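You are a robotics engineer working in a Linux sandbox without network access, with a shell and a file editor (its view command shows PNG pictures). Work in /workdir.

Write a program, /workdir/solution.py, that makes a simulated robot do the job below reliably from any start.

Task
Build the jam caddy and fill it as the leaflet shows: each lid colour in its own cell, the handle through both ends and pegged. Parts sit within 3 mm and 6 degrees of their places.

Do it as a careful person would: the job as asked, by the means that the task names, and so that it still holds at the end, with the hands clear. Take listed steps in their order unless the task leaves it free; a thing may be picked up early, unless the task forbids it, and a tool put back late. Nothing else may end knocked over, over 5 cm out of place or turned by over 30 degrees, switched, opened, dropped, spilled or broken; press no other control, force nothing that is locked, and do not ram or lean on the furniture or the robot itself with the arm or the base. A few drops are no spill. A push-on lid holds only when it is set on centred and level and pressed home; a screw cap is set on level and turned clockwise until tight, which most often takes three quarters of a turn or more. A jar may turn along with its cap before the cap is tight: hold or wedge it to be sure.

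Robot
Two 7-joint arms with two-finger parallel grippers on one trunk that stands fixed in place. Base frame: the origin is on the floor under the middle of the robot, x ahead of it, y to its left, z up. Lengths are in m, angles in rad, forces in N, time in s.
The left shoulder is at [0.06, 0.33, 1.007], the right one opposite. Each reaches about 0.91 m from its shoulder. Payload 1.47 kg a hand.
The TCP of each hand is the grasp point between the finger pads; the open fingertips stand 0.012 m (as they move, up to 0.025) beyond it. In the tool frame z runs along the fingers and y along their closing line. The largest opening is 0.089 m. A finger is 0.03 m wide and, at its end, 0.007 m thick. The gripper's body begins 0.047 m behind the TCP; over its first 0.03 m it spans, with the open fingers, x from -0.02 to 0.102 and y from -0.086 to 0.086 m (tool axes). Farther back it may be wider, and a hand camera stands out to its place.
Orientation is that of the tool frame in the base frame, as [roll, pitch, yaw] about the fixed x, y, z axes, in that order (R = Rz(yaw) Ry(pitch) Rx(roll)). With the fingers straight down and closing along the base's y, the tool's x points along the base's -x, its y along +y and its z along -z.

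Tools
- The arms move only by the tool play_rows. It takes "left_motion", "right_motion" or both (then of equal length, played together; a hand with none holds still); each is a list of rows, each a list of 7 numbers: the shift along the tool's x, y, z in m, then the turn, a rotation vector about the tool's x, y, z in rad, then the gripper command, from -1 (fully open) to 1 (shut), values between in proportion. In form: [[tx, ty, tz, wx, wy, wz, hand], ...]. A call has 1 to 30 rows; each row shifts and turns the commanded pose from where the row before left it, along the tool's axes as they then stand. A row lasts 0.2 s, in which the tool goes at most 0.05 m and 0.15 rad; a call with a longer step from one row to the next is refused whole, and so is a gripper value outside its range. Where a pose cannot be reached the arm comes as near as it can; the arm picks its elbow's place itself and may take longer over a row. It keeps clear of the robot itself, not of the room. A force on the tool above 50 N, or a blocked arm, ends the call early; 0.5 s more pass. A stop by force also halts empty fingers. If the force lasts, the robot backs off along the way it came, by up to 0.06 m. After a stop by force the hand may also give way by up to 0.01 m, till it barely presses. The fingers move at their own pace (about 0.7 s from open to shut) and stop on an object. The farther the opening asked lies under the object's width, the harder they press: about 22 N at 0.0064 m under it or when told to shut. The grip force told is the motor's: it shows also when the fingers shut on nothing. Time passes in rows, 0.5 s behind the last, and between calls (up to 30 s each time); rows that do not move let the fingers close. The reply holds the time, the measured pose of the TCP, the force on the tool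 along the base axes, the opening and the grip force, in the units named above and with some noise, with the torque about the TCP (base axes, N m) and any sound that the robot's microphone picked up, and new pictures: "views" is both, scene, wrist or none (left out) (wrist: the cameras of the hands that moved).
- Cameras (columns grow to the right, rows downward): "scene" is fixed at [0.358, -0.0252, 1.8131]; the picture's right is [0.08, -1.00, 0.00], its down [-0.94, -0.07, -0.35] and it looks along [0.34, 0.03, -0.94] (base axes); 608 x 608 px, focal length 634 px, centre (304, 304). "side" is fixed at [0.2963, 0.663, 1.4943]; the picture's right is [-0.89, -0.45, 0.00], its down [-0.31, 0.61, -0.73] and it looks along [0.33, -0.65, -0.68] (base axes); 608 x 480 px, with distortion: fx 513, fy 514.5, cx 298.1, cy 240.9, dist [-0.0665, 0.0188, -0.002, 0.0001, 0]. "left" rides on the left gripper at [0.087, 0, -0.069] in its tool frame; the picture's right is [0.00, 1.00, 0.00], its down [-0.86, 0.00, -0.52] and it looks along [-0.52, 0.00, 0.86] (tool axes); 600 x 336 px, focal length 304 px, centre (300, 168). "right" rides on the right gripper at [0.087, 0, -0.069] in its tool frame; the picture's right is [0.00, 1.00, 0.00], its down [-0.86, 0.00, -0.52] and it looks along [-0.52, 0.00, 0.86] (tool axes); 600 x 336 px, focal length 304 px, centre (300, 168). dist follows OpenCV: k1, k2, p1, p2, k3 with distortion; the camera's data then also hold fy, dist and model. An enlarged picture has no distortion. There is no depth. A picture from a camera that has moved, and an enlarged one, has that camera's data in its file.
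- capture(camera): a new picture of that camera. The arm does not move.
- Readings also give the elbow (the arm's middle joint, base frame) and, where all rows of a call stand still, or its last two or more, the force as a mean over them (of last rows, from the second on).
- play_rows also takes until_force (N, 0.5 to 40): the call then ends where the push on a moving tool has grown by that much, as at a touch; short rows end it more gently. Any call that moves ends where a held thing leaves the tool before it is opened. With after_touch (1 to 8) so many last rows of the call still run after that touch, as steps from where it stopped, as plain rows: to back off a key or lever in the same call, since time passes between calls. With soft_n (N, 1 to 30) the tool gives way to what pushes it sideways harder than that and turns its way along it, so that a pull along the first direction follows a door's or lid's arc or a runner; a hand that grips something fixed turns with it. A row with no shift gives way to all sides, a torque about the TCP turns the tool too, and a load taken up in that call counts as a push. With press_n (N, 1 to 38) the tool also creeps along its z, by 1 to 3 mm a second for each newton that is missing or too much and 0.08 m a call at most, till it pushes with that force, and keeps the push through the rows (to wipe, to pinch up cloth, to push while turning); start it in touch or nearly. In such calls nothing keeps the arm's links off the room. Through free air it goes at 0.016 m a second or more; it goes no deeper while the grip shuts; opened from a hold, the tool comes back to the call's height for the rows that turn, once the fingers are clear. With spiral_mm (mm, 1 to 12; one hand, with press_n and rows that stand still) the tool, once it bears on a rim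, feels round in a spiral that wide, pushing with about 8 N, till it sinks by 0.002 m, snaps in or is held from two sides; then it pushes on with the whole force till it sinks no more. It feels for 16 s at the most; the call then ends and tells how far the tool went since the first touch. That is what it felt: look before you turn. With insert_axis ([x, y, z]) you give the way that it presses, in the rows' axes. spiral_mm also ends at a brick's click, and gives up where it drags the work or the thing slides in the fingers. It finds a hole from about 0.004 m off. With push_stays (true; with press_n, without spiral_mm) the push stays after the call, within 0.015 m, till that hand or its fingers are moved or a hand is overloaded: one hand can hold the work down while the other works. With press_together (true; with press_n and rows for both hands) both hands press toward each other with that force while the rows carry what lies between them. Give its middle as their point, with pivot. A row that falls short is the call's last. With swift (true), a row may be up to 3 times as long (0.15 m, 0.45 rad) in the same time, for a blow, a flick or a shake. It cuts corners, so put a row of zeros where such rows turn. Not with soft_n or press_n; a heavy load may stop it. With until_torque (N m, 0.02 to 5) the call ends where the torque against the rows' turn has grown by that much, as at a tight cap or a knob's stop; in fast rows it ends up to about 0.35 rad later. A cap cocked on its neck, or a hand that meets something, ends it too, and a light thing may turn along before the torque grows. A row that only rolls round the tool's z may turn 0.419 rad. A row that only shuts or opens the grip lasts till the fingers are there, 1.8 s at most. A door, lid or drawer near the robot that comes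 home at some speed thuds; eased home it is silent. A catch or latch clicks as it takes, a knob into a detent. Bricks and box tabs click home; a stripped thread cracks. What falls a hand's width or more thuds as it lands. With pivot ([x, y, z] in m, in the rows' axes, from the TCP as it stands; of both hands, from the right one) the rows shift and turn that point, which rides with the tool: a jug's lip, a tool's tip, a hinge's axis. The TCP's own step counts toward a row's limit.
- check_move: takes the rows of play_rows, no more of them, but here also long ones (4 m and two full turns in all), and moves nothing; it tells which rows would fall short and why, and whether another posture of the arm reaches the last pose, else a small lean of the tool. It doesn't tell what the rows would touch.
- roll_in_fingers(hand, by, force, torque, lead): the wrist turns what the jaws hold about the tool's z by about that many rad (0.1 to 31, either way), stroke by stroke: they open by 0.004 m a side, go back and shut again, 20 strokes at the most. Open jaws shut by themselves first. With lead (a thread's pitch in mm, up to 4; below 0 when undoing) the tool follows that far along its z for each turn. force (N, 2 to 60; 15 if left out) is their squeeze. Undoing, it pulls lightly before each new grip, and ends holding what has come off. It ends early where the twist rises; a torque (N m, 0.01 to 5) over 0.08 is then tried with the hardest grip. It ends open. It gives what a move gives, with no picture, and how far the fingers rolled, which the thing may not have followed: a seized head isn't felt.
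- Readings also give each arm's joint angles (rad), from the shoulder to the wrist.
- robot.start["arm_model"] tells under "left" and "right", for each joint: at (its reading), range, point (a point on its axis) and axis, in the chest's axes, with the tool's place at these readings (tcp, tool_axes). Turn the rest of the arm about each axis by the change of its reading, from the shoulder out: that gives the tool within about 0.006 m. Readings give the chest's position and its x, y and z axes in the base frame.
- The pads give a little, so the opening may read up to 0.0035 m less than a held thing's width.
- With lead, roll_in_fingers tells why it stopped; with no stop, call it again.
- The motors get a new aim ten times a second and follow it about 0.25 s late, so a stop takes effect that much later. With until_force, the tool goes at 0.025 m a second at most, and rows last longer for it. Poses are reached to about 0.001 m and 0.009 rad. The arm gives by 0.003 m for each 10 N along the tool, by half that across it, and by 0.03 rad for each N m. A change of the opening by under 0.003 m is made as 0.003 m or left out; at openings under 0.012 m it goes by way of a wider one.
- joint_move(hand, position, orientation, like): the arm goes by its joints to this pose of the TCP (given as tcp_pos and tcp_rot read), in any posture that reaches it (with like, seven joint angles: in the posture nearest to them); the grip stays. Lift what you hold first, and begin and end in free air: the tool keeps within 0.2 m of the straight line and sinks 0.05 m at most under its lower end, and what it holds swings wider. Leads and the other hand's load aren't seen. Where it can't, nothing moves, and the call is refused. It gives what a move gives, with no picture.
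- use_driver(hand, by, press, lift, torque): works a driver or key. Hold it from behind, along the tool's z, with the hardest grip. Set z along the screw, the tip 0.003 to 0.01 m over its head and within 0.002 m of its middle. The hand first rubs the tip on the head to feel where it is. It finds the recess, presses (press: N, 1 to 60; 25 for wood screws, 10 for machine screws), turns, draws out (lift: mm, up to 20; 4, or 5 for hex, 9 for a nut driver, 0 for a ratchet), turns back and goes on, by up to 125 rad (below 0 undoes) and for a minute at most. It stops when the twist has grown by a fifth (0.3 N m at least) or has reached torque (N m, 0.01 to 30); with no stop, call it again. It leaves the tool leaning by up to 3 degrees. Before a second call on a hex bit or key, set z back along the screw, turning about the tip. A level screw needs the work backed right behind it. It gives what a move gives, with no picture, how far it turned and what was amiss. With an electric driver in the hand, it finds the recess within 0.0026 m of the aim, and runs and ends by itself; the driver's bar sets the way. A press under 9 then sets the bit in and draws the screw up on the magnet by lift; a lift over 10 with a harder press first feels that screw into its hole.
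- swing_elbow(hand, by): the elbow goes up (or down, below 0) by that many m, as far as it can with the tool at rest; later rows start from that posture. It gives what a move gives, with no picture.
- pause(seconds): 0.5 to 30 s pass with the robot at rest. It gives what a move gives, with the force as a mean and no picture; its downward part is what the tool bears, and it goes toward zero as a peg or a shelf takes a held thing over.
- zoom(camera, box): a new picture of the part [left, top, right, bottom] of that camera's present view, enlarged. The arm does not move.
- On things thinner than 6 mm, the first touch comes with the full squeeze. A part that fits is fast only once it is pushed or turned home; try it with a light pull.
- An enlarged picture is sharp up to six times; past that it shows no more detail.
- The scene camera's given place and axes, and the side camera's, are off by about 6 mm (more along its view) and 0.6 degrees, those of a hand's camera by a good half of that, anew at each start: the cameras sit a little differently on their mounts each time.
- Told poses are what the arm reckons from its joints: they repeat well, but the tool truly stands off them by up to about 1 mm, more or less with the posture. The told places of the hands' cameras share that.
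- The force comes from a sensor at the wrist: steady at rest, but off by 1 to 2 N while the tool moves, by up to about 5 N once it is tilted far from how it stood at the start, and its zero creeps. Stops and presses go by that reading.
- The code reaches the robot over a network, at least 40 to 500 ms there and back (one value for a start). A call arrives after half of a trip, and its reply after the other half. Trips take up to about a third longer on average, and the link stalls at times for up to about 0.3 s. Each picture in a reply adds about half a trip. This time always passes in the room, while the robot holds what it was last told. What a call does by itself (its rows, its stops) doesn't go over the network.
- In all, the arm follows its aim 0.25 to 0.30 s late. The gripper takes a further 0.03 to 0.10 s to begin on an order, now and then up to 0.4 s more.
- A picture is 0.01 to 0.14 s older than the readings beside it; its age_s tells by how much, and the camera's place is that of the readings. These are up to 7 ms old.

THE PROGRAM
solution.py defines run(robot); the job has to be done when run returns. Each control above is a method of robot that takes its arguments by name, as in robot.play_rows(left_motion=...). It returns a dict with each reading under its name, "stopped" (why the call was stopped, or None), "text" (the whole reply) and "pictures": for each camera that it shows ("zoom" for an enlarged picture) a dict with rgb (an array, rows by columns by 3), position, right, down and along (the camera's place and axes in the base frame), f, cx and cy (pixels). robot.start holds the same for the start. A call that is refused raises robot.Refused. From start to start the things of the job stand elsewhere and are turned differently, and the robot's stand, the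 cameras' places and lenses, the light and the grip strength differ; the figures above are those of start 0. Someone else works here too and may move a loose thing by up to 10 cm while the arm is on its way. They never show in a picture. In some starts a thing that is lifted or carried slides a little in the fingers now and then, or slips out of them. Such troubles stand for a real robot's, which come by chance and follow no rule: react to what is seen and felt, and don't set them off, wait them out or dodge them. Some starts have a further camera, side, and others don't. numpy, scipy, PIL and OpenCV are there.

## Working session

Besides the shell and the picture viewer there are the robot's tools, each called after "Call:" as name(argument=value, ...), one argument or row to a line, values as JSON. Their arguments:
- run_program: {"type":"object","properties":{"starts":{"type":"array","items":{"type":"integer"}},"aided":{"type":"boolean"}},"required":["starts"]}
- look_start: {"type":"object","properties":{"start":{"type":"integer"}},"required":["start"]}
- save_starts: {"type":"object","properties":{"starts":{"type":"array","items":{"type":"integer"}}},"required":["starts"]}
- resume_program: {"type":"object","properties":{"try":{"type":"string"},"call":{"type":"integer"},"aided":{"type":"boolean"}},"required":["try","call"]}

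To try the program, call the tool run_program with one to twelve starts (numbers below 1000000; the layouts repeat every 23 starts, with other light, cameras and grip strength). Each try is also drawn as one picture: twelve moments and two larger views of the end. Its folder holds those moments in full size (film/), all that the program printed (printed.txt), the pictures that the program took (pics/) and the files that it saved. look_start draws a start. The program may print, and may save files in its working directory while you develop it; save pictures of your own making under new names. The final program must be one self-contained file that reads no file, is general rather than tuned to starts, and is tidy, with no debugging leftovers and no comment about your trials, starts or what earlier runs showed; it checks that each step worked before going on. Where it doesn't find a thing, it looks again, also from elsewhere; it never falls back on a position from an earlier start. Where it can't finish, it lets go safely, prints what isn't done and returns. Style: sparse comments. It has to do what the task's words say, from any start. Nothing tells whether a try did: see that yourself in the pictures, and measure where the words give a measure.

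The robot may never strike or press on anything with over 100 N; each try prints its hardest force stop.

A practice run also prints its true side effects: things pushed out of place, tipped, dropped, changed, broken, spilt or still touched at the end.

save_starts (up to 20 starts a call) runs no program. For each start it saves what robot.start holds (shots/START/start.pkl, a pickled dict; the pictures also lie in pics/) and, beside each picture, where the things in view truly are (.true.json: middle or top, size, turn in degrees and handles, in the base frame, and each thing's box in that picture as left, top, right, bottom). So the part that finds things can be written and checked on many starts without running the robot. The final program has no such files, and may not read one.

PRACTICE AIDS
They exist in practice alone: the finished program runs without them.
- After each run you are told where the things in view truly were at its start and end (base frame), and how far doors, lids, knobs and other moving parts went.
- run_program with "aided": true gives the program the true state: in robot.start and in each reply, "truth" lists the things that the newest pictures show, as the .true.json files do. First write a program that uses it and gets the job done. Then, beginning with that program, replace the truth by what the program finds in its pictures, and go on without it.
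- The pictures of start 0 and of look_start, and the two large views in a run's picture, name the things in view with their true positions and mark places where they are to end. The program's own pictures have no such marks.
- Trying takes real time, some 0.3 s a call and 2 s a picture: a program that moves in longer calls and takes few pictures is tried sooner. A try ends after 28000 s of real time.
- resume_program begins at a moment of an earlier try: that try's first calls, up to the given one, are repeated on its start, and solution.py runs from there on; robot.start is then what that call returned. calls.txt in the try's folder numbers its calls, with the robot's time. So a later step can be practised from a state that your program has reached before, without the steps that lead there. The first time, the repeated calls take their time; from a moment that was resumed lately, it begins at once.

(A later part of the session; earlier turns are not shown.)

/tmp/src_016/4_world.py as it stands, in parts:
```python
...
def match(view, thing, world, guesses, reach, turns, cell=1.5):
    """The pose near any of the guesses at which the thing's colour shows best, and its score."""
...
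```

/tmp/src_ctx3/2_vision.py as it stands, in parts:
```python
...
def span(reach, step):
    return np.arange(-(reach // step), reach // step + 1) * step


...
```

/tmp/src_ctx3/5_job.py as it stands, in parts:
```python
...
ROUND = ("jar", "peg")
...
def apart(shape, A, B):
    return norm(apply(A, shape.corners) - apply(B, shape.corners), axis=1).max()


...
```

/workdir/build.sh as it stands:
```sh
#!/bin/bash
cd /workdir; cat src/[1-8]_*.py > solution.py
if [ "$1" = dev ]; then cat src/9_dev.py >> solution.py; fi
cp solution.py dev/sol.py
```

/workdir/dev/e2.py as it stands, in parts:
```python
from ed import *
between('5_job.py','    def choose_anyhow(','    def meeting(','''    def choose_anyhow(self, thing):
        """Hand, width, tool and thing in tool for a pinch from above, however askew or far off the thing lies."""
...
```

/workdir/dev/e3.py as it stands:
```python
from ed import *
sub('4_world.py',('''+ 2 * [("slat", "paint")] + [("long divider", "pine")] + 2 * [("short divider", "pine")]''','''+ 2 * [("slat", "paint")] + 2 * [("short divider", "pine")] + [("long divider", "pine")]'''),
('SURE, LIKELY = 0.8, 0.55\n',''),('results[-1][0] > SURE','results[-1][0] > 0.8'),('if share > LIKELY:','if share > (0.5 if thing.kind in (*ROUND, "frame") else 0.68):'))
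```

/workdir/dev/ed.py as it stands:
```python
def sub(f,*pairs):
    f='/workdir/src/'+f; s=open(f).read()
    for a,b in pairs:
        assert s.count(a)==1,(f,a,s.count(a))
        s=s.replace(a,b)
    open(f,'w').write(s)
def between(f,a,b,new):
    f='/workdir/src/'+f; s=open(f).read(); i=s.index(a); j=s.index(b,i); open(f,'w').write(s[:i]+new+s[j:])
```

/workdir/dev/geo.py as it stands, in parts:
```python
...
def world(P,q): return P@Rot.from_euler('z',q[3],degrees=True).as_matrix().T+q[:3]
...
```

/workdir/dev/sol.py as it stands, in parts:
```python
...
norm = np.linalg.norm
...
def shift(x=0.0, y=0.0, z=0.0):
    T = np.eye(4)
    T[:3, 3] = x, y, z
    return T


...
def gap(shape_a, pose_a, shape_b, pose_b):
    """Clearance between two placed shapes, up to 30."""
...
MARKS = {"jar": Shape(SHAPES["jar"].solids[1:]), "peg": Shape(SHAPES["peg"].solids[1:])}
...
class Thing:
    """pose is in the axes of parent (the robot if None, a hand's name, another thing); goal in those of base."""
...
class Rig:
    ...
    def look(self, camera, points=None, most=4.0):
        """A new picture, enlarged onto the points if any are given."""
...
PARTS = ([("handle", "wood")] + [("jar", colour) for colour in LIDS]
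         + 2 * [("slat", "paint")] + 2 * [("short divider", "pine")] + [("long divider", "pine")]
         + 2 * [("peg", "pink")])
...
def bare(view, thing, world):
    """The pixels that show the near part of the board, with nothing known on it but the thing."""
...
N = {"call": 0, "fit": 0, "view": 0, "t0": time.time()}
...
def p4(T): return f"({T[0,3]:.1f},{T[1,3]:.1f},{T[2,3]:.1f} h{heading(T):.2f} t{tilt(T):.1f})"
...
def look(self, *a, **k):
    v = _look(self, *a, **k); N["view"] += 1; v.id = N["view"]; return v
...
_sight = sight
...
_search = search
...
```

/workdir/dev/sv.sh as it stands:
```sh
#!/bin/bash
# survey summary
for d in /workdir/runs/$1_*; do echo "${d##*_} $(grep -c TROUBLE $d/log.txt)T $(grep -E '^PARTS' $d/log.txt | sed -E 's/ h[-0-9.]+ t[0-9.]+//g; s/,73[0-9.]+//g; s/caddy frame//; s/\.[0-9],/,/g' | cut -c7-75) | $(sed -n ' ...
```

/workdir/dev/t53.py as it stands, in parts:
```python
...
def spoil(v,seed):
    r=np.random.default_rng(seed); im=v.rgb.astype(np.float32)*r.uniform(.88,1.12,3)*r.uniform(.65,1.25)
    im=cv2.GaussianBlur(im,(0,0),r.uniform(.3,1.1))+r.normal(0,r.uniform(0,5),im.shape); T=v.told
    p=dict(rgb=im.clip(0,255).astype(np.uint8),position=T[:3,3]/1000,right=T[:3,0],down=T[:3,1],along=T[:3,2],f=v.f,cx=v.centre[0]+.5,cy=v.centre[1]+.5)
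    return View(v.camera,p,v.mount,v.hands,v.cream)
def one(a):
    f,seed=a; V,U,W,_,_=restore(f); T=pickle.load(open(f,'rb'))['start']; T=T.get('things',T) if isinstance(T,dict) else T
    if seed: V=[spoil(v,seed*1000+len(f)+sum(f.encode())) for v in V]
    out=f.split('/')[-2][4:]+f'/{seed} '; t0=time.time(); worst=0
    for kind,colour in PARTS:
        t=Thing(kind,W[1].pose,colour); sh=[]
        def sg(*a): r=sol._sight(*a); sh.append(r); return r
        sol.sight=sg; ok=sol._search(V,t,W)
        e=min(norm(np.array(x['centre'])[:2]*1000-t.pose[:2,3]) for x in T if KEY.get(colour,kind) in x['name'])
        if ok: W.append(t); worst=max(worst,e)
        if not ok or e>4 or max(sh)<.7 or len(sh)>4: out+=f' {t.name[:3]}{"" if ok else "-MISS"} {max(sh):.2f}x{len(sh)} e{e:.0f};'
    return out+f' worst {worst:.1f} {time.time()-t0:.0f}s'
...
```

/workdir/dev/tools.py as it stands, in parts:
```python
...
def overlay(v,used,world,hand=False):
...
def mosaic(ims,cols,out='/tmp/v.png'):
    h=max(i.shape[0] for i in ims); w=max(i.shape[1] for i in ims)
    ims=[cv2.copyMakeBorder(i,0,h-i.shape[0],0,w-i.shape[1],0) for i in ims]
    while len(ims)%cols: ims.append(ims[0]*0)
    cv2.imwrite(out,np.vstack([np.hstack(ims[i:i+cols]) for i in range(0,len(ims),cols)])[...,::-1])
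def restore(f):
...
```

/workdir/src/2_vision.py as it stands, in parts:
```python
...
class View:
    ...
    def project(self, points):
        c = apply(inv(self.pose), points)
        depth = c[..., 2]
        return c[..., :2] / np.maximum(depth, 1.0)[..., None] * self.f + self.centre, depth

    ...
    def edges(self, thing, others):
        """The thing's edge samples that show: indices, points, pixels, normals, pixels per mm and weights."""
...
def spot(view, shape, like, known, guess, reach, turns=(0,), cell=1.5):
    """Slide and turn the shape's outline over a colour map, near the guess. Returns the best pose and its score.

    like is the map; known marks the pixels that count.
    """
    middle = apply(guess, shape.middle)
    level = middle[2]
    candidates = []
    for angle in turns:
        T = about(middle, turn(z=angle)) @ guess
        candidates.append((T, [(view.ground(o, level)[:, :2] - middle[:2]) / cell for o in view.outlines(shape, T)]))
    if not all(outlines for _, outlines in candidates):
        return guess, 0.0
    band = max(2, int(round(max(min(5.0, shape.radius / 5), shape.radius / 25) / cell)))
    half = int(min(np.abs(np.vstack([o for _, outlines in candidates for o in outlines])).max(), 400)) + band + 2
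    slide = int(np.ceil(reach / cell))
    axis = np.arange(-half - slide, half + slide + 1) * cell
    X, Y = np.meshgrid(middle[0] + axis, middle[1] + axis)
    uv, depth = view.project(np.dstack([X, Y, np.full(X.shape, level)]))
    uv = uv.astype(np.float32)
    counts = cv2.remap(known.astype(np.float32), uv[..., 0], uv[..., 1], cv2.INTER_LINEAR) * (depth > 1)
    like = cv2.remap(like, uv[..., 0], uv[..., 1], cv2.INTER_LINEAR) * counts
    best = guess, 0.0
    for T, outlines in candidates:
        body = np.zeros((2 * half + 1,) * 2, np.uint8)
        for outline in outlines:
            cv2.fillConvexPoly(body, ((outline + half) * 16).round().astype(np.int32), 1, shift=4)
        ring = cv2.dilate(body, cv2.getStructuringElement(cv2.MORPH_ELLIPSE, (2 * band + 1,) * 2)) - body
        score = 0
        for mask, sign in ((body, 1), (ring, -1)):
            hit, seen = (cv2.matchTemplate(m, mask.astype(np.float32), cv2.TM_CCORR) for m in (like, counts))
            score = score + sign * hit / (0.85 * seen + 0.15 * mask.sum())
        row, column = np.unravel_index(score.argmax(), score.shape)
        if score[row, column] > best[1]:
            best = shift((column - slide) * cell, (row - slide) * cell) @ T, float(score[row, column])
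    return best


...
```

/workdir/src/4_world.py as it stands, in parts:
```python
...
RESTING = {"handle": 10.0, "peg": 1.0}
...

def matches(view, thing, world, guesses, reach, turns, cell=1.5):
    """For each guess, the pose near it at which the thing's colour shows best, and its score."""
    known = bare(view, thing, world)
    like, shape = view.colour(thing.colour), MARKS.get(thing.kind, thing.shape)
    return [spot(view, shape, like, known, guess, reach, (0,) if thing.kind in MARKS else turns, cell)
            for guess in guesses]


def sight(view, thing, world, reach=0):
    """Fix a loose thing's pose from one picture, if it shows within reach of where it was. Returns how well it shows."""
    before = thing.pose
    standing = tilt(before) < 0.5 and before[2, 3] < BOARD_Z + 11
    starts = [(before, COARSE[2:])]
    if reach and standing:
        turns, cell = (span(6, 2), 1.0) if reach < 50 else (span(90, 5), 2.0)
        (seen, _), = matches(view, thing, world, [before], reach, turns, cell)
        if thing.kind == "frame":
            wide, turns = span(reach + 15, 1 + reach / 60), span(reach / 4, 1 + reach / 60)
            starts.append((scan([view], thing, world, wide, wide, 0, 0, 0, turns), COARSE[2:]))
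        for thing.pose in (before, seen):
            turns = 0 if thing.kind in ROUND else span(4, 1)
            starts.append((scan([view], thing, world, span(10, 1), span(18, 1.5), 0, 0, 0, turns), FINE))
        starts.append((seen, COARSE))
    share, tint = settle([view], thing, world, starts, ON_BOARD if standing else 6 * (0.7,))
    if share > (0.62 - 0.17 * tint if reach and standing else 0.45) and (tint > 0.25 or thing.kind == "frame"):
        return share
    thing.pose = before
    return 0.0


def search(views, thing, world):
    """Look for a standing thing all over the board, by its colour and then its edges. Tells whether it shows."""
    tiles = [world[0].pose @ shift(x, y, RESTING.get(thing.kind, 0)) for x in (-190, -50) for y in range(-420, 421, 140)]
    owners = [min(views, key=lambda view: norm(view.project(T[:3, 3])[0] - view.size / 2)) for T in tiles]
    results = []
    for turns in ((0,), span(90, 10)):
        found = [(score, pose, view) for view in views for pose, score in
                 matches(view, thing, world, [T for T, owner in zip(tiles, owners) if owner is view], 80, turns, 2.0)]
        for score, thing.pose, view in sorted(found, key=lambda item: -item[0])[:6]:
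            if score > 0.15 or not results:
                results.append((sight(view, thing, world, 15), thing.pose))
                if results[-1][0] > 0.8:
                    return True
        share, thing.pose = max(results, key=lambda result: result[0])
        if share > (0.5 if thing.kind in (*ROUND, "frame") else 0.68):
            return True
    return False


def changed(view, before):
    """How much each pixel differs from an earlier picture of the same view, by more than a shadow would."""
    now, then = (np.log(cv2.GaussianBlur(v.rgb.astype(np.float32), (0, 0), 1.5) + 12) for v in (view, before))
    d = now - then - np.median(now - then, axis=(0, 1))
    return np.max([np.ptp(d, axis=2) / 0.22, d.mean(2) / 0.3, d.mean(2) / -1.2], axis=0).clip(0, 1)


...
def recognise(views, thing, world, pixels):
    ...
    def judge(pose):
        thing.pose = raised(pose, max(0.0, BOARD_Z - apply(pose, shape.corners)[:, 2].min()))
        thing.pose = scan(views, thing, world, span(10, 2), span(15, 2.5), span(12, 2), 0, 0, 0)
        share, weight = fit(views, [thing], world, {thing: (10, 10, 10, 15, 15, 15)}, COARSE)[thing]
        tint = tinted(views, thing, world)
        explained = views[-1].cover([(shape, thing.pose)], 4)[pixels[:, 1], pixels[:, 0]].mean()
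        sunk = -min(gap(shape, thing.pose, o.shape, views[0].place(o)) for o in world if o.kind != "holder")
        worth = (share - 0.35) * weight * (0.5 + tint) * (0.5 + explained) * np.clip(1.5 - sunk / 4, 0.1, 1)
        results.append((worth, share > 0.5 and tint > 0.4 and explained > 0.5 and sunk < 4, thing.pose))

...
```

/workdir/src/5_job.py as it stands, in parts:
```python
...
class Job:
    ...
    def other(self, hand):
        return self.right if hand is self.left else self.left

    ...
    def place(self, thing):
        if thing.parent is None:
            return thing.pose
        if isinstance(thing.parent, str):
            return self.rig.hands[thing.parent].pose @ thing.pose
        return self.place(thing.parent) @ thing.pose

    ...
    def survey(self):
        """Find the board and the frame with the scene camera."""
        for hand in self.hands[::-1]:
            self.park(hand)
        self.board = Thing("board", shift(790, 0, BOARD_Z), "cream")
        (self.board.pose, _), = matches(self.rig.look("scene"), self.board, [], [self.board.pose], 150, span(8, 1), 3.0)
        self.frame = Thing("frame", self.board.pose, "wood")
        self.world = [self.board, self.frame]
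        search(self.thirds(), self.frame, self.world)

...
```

```bash
cd /workdir/dev && cat > t54.py <<'E'
from t53 import *
f=f'/workdir/runs/{sys.argv[1]}/search_handle.pkl'; seed=int(sys.argv[2]); V,U,W,_,_=restore(f)
if seed: V=[spoil(v,seed*1000+len(f)+sum(f.encode())) for v in V]
for kind,colour in PARTS:
    t=Thing(kind,W[1].pose,colour)
    def sg(v,*a):
        b=t.pose; r=sol._sight(v,*a)
        if 'divider' in kind: print(kind[:5],V.index(v),p4(b),'->',p4(t.pose),np.round(N['settled'],2))
        return r
    sol.sight=sg
    if sol._search(V,t,W): W.append(t)
mosaic([overlay(v,W[2:],W) for v in V[1:]]+[(np.dstack([V[2].colour('pine')*bare(V[2],None,W[:-4])]*3)*255).astype(np.uint8)],3)
E
python3 t54.py 019_start46 0;  python3 t54.py 019_start52 2 | tail -6; python3 t54.py 019_start46 2
```

```text
short 2 (716.0,331.0,731.0 h-0.00 t0.0) -> (718.3,337.3,731.0 h-0.48 t0.0) [0.56 0.96]
short 2 (718.0,337.0,731.0 h-0.00 t0.0) -> (718.2,330.5,731.0 h-0.79 t0.0) [0.55 0.96]
short 2 (774.0,217.0,731.0 h-0.00 t0.0) -> (772.7,223.8,730.9 h-1.49 t0.0) [0.84 0.92]
short 2 (716.0,331.0,731.0 h-0.00 t0.0) -> (718.3,337.3,731.0 h-0.48 t0.0) [0.56 0.96]
short 2 (718.0,337.0,731.0 h-0.00 t0.0) -> (718.2,330.5,731.0 h-0.79 t0.0) [0.55 0.96]
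short 2 (542.0,367.0,731.0 h-0.00 t0.0) -> (544.1,380.1,731.0 h-1.03 t0.0) [0.63 0.99]
short 2 (704.0,217.0,731.0 h-0.00 t0.0) -> (704.0,217.0,731.0 h-0.00 t0.0) [0.45 0.48]
short 2 (650.0,295.0,731.0 h-0.00 t0.0) -> (650.0,295.0,731.0 h-0.00 t0.0) [0.96 0.  ]
short 2 (716.0,331.0,731.0 h-0.00 t0.0) -> (718.3,337.3,731.0 h-0.48 t0.0) [0.56 0.96]
short 2 (718.0,337.0,731.0 h-0.00 t0.0) -> (718.2,330.5,731.0 h-0.79 t0.0) [0.55 0.96]
short 2 (542.0,367.0,731.0 h-0.00 t0.0) -> (544.1,380.1,731.0 h-1.03 t0.0) [0.63 0.99]
short 2 (704.0,217.0,731.0 h-0.00 t0.0) -> (704.0,217.0,731.0 h-0.00 t0.0) [0.45 0.48]
short 2 (650.0,295.0,731.0 h-0.00 t0.0) -> (650.0,295.0,731.0 h-0.00 t0.0) [0.96 0.  ]
long  2 (716.0,299.0,731.0 h-0.00 t0.0) -> (714.9,299.9,730.8 h-1.02 t0.0) [0.91 0.85]
long  2 (702.5,317.5,731.0 h-0.00 t0.0) -> (702.5,317.5,731.0 h-0.00 t0.0) [0.85 0.21]
long  2 (702.5,359.5,731.0 h-0.00 t0.0) -> (702.5,359.5,731.0 h-0.00 t0.0) [0.74 0.19]
long  2 (702.5,239.5,731.0 h-0.00 t0.0) -> (702.5,239.5,731.0 h-0.00 t0.0) [0.61 0.18]
long  2 (702.5,317.5,731.0 h-0.00 t0.0) -> (702.5,317.5,731.0 h-0.00 t0.0) [0.85 0.21]
long  2 (702.5,359.5,731.0 h-0.00 t0.0) -> (702.5,359.5,731.0 h-0.00 t0.0) [0.74 0.19]
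long  2 (702.5,239.5,731.0 h-0.00 t0.0) -> (702.5,239.5,731.0 h-0.00 t0.0) [0.61 0.18]
short 2 (716.0,331.0,731.0 h-0.00 t0.0) -> (718.3,337.3,731.0 h-0.47 t0.0) [0.56 0.96]
short 2 (718.0,337.0,731.0 h-0.00 t0.0) -> (718.2,330.6,731.0 h-0.78 t0.0) [0.55 0.96]
short 2 (774.0,217.0,731.0 h-0.00 t0.0) -> (772.7,223.8,730.9 h-1.49 t0.0) [0.84 0.92]
short 2 (716.0,331.0,731.0 h-0.00 t0.0) -> (718.3,337.3,731.0 h-0.47 t0.0) [0.56 0.96]
short 2 (718.0,337.0,731.0 h-0.00 t0.0) -> (718.2,330.6,731.0 h-0.78 t0.0) [0.55 0.96]
short 2 (542.0,367.0,731.0 h-0.00 t0.0) -> (543.7,354.0,731.0 h-0.98 t0.0) [0.63 0.99]
short 2 (704.0,217.0,731.0 h-0.00 t0.0) -> (704.0,217.0,731.0 h-0.00 t0.0) [0.46 0.48]
short 2 (650.0,295.0,731.0 h-0.00 t0.0) -> (650.0,295.0,731.0 h-0.00 t0.0) [0.96 0.  ]
short 2 (716.0,331.0,731.0 h-0.00 t0.0) -> (718.3,337.3,731.0 h-0.47 t0.0) [0.56 0.96]
short 2 (718.0,337.0,731.0 h-0.00 t0.0) -> (718.2,330.6,731.0 h-0.78 t0.0) [0.55 0.96]
short 2 (542.0,367.0,731.0 h-0.00 t0.0) -> (543.7,354.0,731.0 h-0.98 t0.0) [0.63 0.99]
short 2 (704.0,217.0,731.0 h-0.00 t0.0) -> (704.0,217.0,731.0 h-0.00 t0.0) [0.46 0.48]
short 2 (650.0,295.0,731.0 h-0.00 t0.0) -> (650.0,295.0,731.0 h-0.00 t0.0) [0.96 0.  ]
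short 0 (600.0,-95.0,731.0 h-90.00 t0.0) -> (591.6,-98.7,731.0 h-89.77 t0.0) [0.87 0.32]
long  2 (716.0,299.0,731.0 h-0.00 t0.0) -> (714.9,299.9,730.8 h-1.04 t0.0) [0.9  0.85]
```

```bash
cd /workdir/dev && cat > e4.py <<'E'
from ed import *
sub('2_vision.py',('''near the guess. Returns the best pose and its score.

    like is the map; known marks the pixels that count.
''','''near the guess.

    like is the map; known marks the pixels that count. Returns the score and pose of each peak, best first.
'''),('''        return guess, 0.0
''','''        return [(0.0, guess)]
'''),('''    best = guess, 0.0
    for T, outlines in candidates:
''','''    scores = []
    for _, outlines in candidates:
'''),('''        row, column = np.unravel_index(score.argmax(), score.shape)
        if score[row, column] > best[1]:
            best = shift((column - slide) * cell, (row - slide) * cell) @ T, float(score[row, column])
    return best
''','''        scores.append(score)
    best, which = np.max(scores, axis=0), np.argmax(scores, axis=0)
    peaks = np.argwhere((best > 0.1) & (best == cv2.dilate(best, np.ones((int(40 / cell) | 1,) * 2))))
    found = [(best[y, x], shift((x - slide) * cell, (y - slide) * cell) @ candidates[which[y, x]][0]) for y, x in peaks]
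    return sorted(found, key=lambda peak: -peak[0]) or [(0.0, guess)]
'''))
between('4_world.py','def matches(','def sight(','''def match(view, thing, world, guesses, reach, turns, cell):
    """The score and pose of each place near the guesses at which the thing's colour shows."""
    known, like, shape = bare(view, thing, world), view.colour(thing.colour), MARKS.get(thing.kind, thing.shape)
    turns = (0,) if thing.kind in ROUND else turns
    return [peak for guess in guesses for peak in spot(view, shape, like, known, guess, reach, turns, cell)]


''')
between('4_world.py','def search(','def changed(','''def sunk(view, thing, world):
    """How deep the thing would reach into any other."""
    others = [o for o in world if o is not thing and o.kind != "holder"]
    return -min(gap(thing.shape, thing.pose, o.shape, view.place(o)) for o in others)


def search(views, thing, world):
    """Look for a standing thing all over the board, by its colour and then its edges. Tells whether it shows."""
    tiles = [world[0].pose @ shift(x, y, RESTING.get(thing.kind, 0)) for x in (-190, -50) for y in range(-420, 421, 140)]
    owners = [min(views, key=lambda view: norm(view.project(T[:3, 3])[0] - view.size / 2)) for T in tiles]
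    results, tried = [], []
    for turns in ((0,), span(90, 10)):
        found = [(score, pose, view) for view in views for score, pose in
                 match(view, thing, world, [T for T, owner in zip(tiles, owners) if owner is view], 80, turns, 2.0)]
        for _, pose, view in sorted(found, key=lambda peak: -peak[0])[:14]:
            if all(apart(thing.shape, pose, other) > 8 for other in tried):
                tried.append(pose)
                thing.pose = pose
                results.append((sight(view, thing, world, 15) * (sunk(view, thing, world) < 5), thing.pose))
                if results[-1][0] > 0.8:
                    return True
        share, thing.pose = max(results, key=lambda result: result[0])
        if share > (0.5 if thing.kind in (*ROUND, "frame") else 0.68):
            return True
    return False


''')
sub('4_world.py',('(seen, _), = matches(view, thing, world, [before], reach, turns, cell)','_, seen = match(view, thing, world, [before], reach, turns, cell)[0]'),
('''    if share > (0.62 - 0.17 * tint if reach and standing else 0.45) and (tint > 0.25 or thing.kind == "frame"):
''','''    coloured = thing.kind == "frame" or tint > (0.1 if share > 0.8 else 0.25)
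    if coloured and share > (0.62 - 0.17 * tint if reach and standing else 0.45):
'''),
('''        sunk = -min(gap(shape, thing.pose, o.shape, views[0].place(o)) for o in world if o.kind != "holder")
''','''        depth = sunk(views[0], thing, world)
'''),('1.5 - sunk / 4','1.5 - depth / 4'),('and sunk < 4,','and depth < 4,'))
sub('5_job.py',('''(self.board.pose, _), = matches(self.rig.look("scene"), self.board, [], [self.board.pose], 150, span(8, 1), 3.0)''','''_, self.board.pose = match(self.rig.look("scene"), self.board, [], [self.board.pose], 150, span(8, 1), 3.0)[0]'''))
E
python3 e4.py; cd ..; ./build.sh dev; cd dev; sed -i 's/max(sh)<.7 or len(sh)>4/max(sh)<(.6 if kind in ROUND else .75) or len(sh)>6/' t53.py; timeout 570 python3 t53.py 019 0 1 2 3 4 | awk '{ if (NF>4) print; else printf "%s ", $3}'
```

```text
start15/0  yel 0.77x13 e1; worst 2.3 6s
start27/0  yel 0.64x13 e1; worst 2.7 6s
start30/0  gre 0.78x14 e1; worst 2.4 6s
start46/0  ora 0.75x14 e2; yel 0.65x13 e1; worst 3.5 8s
start47/0  red 0.75x13 e2; yel 0.67x13 e1; worst 2.2 7s
start48/0  yel 0.74x14 e0; blu 0.75x12 e1; worst 2.3 7s
start49/0  red 0.78x13 e1; yel 0.80x13 e1; worst 2.9 7s
start50/0  red 0.78x13 e1; ora 0.75x14 e1; yel 0.73x13 e1; gre 0.78x14 e1; worst 1.8 11s
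start51/0  yel 0.73x13 e2; worst 2.7 6s
start52/0  yel 0.72x13 e1; blu 0.76x12 e2; worst 1.6 6s
3.4 start54/0  ora 0.75x14 e2; yel 0.70x13 e1; blu 0.75x13 e1; worst 1.8 9s
start15/1  ora 0.74x14 e1; yel 0.74x13 e1; blu 0.75x12 e1; sho 0.80x11 e2; worst 2.3 13s
start27/1  ora 0.75x14 e2; yel 0.73x13 e1; worst 2.8 7s
start30/1  red 0.77x13 e1; ora 0.78x14 e1; yel 0.78x13 e0; gre 0.78x14 e1; worst 2.3 11s
start46/1  red 0.74x13 e2; ora 0.65x14 e2; yel 0.66x13 e1; blu 0.72x12 e3; pur 0.72x11 e2; sho 0.79x13 e2; worst 3.5 17s
start47/1  red 0.74x13 e2; yel 0.69x13 e1; blu 0.80x13 e2; worst 2.2 9s
start48/1  red 0.75x13 e1; ora 0.78x14 e0; yel 0.70x14 e0; gre 0.79x14 e0; blu 0.69x12 e1; worst 2.3 12s
start49/1  red 0.74x13 e1; ora 0.76x14 e1; yel 0.74x13 e1; blu 0.75x12 e1; pur 0.77x11 e1; worst 2.9 12s
start50/1  red 0.78x13 e1; yel 0.75x13 e2; gre 0.75x14 e1; worst 1.8 9s
start51/1  yel 0.76x13 e2; blu 0.75x13 e3; worst 2.7 7s
start52/1  yel 0.73x13 e1; blu 0.76x12 e2; worst 1.6 6s
start53/1  yel 0.76x13 e1; gre 0.79x14 e1; worst 3.4 7s
start54/1  ora 0.68x14 e2; yel 0.72x13 e1; gre 0.73x14 e1; blu 0.74x13 e1; worst 1.8 10s
start15/2  red 0.73x13 e1; ora 0.67x14 e1; yel 0.66x13 e1; gre 0.80x14 e1; blu 0.61x12 e1; pur 0.76x11 e1; sho 0.80x11 e2; sho 0.72x11 e2; lon 0.79x12 e2; worst 2.3 24s
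start27/2  ora 0.72x14 e2; yel 0.63x13 e1; blu 0.79x12 e2; worst 2.7 8s
start30/2  red 0.77x13 e1; ora 0.69x14 e1; gre 0.76x14 e1; blu 0.73x12 e2; worst 2.3 10s
start46/2  ora 0.74x14 e2; yel 0.66x13 e1; worst 3.5 8s
start47/2  red 0.69x13 e2; yel 0.75x13 e1; blu 0.78x13 e2; worst 2.3 8s
start48/2  red 0.71x13 e1; ora 0.76x14 e0; yel 0.78x13 e0; gre 0.72x14 e0; blu 0.66x12 e1; sho 0.79x11 e2; sho 0.78x11 e1; worst 2.4 17s
start49/2  red 0.69x13 e1; ora 0.77x14 e1; yel 0.66x13 e1; blu 0.68x12 e1; pur 0.79x11 e1; worst 2.9 11s
start50/2  red 0.67x13 e2; ora 0.72x14 e1; yel 0.61x13 e1; gre 0.70x14 e1; blu 0.79x13 e1; pur 0.74x11 e2; sho 0.78x12 e1; sho 0.77x13 e517; peg 0.80x13 e1; peg 0.74x13 e2; worst 516.5 23s
start51/2  red 0.72x13 e2; ora 0.71x14 e2; yel 0.74x13 e2; blu 0.66x12 e3; pur 0.78x11 e2; sho 0.77x11 e2; sho 0.74x10 e2; worst 2.7 17s
start52/2  ora 0.65x14 e4; yel 0.76x13 e1; blu 0.78x12 e1; worst 4.1 7s
3.4 start54/2  red 0.79x13 e1; ora 0.66x14 e2; yel 0.72x13 e1; gre 0.77x14 e1; blu 0.66x13 e2; worst 1.7 11s
start15/3  red 0.79x13 e1; ora 0.79x14 e1; yel 0.76x13 e1; worst 2.3 9s
start27/3  red 0.72x13 e1; ora 0.75x14 e2; yel 0.64x13 e1; gre 0.76x14 e1; blu 0.73x12 e2; peg 0.79x14 e2; worst 2.7 13s
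start30/3  red 0.73x13 e1; ora 0.69x14 e0; yel 0.79x13 e0; gre 0.76x14 e1; worst 2.4 10s
start46/3  ora 0.65x14 e2; yel 0.71x13 e1; gre 0.76x14 e4; blu 0.75x12 e2; sho 0.76x13 e2; lon 0.79x13 e2; worst 4.0 20s
start47/3  red 0.66x13 e2; ora 0.78x14 e2; yel 0.69x13 e1; gre 0.75x14 e1; blu 0.71x13 e2; sho 0.79x13 e0; worst 2.4 15s
start48/3  red 0.75x13 e1; ora 0.78x14 e0; yel 0.70x14 e0; gre 0.78x14 e0; blu 0.65x12 e1; worst 2.4 13s
start49/3  red 0.75x13 e1; ora 0.78x14 e1; yel 0.74x13 e0; gre 0.77x14 e1; blu 0.68x12 e1; worst 3.0 13s
start50/3  red 0.76x13 e2; ora 0.78x14 e1; yel 0.76x13 e1; gre 0.71x14 e1; pur 0.74x11 e2; sho 0.77x13 e1; worst 1.8 21s
start51/3  yel 0.75x13 e2; worst 2.7 7s
start52/3  yel 0.72x13 e1; blu 0.72x12 e1; worst 1.9 9s
start53/3  gre 0.75x14 e1; peg 0.78x13 e2; worst 3.4 12s
start54/3  red 0.70x13 e1; ora 0.66x14 e2; yel 0.71x13 e5; gre 0.76x14 e1; blu 0.72x13 e2; pur 0.73x11 e2; sho 0.78x12 e1; worst 4.7 23s
start15/4  red 0.68x13 e1; ora 0.64x14 e1; yel 0.64x13 e1; blu 0.64x12 e1; pur 0.78x11 e1; sho 0.79x12 e2; sho 0.74x12 e2; worst 2.4 34s
start27/4  ora 0.76x14 e2; yel 0.73x13 e1; peg 0.79x14 e2; worst 2.7 21s
start30/4  han 0.80x13 e1; red 0.67x13 e1; ora 0.66x14 e1; yel 0.77x13 e0; gre 0.76x14 e1; blu 0.74x12 e1; sho 0.80x11 e1; worst 2.3 29s
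start46/4  red 0.78x13 e2; ora 0.66x14 e2; yel 0.66x13 e1; gre 0.72x14 e2; blu 0.73x12 e3; pur 0.78x11 e2; sho 0.80x13 e2; worst 3.5 25s
start47/4  red 0.78x13 e2; yel 0.72x13 e1; blu 0.74x13 e2; sho 0.80x12 e1; worst 2.2 14s
start48/4  red 0.71x13 e1; ora 0.76x14 e0; yel 0.73x13 e0; gre 0.77x14 e0; blu 0.72x12 e1; worst 2.3 13s
start49/4  gre 0.72x14 e1; worst 2.9 6s
start50/4  red 0.69x13 e1; ora 0.72x14 e1; yel 0.75x13 e1; gre 0.67x14 e1; peg 0.80x13 e1; peg 0.79x13 e1; worst 1.8 14s
start51/4  red 0.75x13 e2; yel 0.75x13 e2; gre 0.72x14 e2; blu 0.76x12 e3; sho 0.74x12 e2; sho 0.73x12 e2; lon 0.79x14 e2; worst 2.7 25s
start52/4  red 0.79x13 e1; ora 0.78x14 e1; yel 0.76x13 e1; blu 0.69x12 e2; worst 1.7 9s
start53/4  yel 0.75x13 e1; sho 0.79x12 e3; worst 3.4 10s
start54/4  red 0.77x13 e1; ora 0.71x14 e2; yel 0.70x13 e1; gre 0.74x14 e1; blu 0.71x13 e2; worst 1.7 15s
```

```bash
cd /workdir/dev && cat > e5.py <<'E'
from ed import *
sub('4_world.py',('''        for _, pose, view in sorted(found, key=lambda peak: -peak[0])[:14]:
            if all(apart(thing.shape, pose, other) > 8 for other in tried):
''','''        found.sort(key=lambda peak: -peak[0])
        for score, pose, view in found[:14]:
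            if score >= found[0][0] / 2 and all(apart(thing.shape, pose, other) > 8 for other in tried):
'''))
E
python3 e5.py; cd ..; ./build.sh dev; cd dev; sed -i 's/max(sh)<(.6 if kind in ROUND else .75) or len(sh)>6/max(sh)<(.58 if kind in ROUND else .72)/' t53.py; timeout 570 python3 t53.py 019 0 2 4 5 6 7 8 | awk '{ if (NF>4) print; else printf "%s ", $3}'
```

```text
2.3 2.7 2.4 3.5 2.2 2.3 2.9 1.8 2.7 1.6 3.4 1.8 start15/2  sho 0.72x5 e2; worst 2.3 12s
2.7 2.3 3.5 2.3 2.4 2.9 1.9 2.7 start52/2  ora 0.65x1 e4; worst 4.1 5s
3.4 1.7 2.4 2.7 2.3 3.5 2.2 2.3 2.9 1.8 2.7 1.7 3.4 1.7 2.3 2.7 2.2 3.5 2.1 2.3 2.9 2.0 2.7 1.7 3.4 1.7 2.3 2.7 2.3 3.5 2.4 2.3 2.9 1.8 2.7 1.7 3.5 1.7 2.3 start27/7  blu 0.55x2 e2; worst 2.7 6s
2.3 3.5 2.2 start48/7  blu 0.57x1 e1; sho 0.70x4 e1; worst 2.5 6s
2.9 1.8 2.7 start52/7  ora 0.59x1 e4; worst 4.2 4s
3.5 1.6 2.3 2.7 2.3 3.4 2.2 start48/8  sho-MISS 0.68x4 e1; worst 2.2 7s
2.9 start50/8  sho 0.72x4 e1; worst 1.8 6s
2.7 1.8 3.4 1.8 
```

```bash
cd /workdir && sed -i 's/else 0.68):/else 0.66):/' src/4_world.py && rm dev/prepare_only && ./build.sh dev
```

```text
(no output)
```

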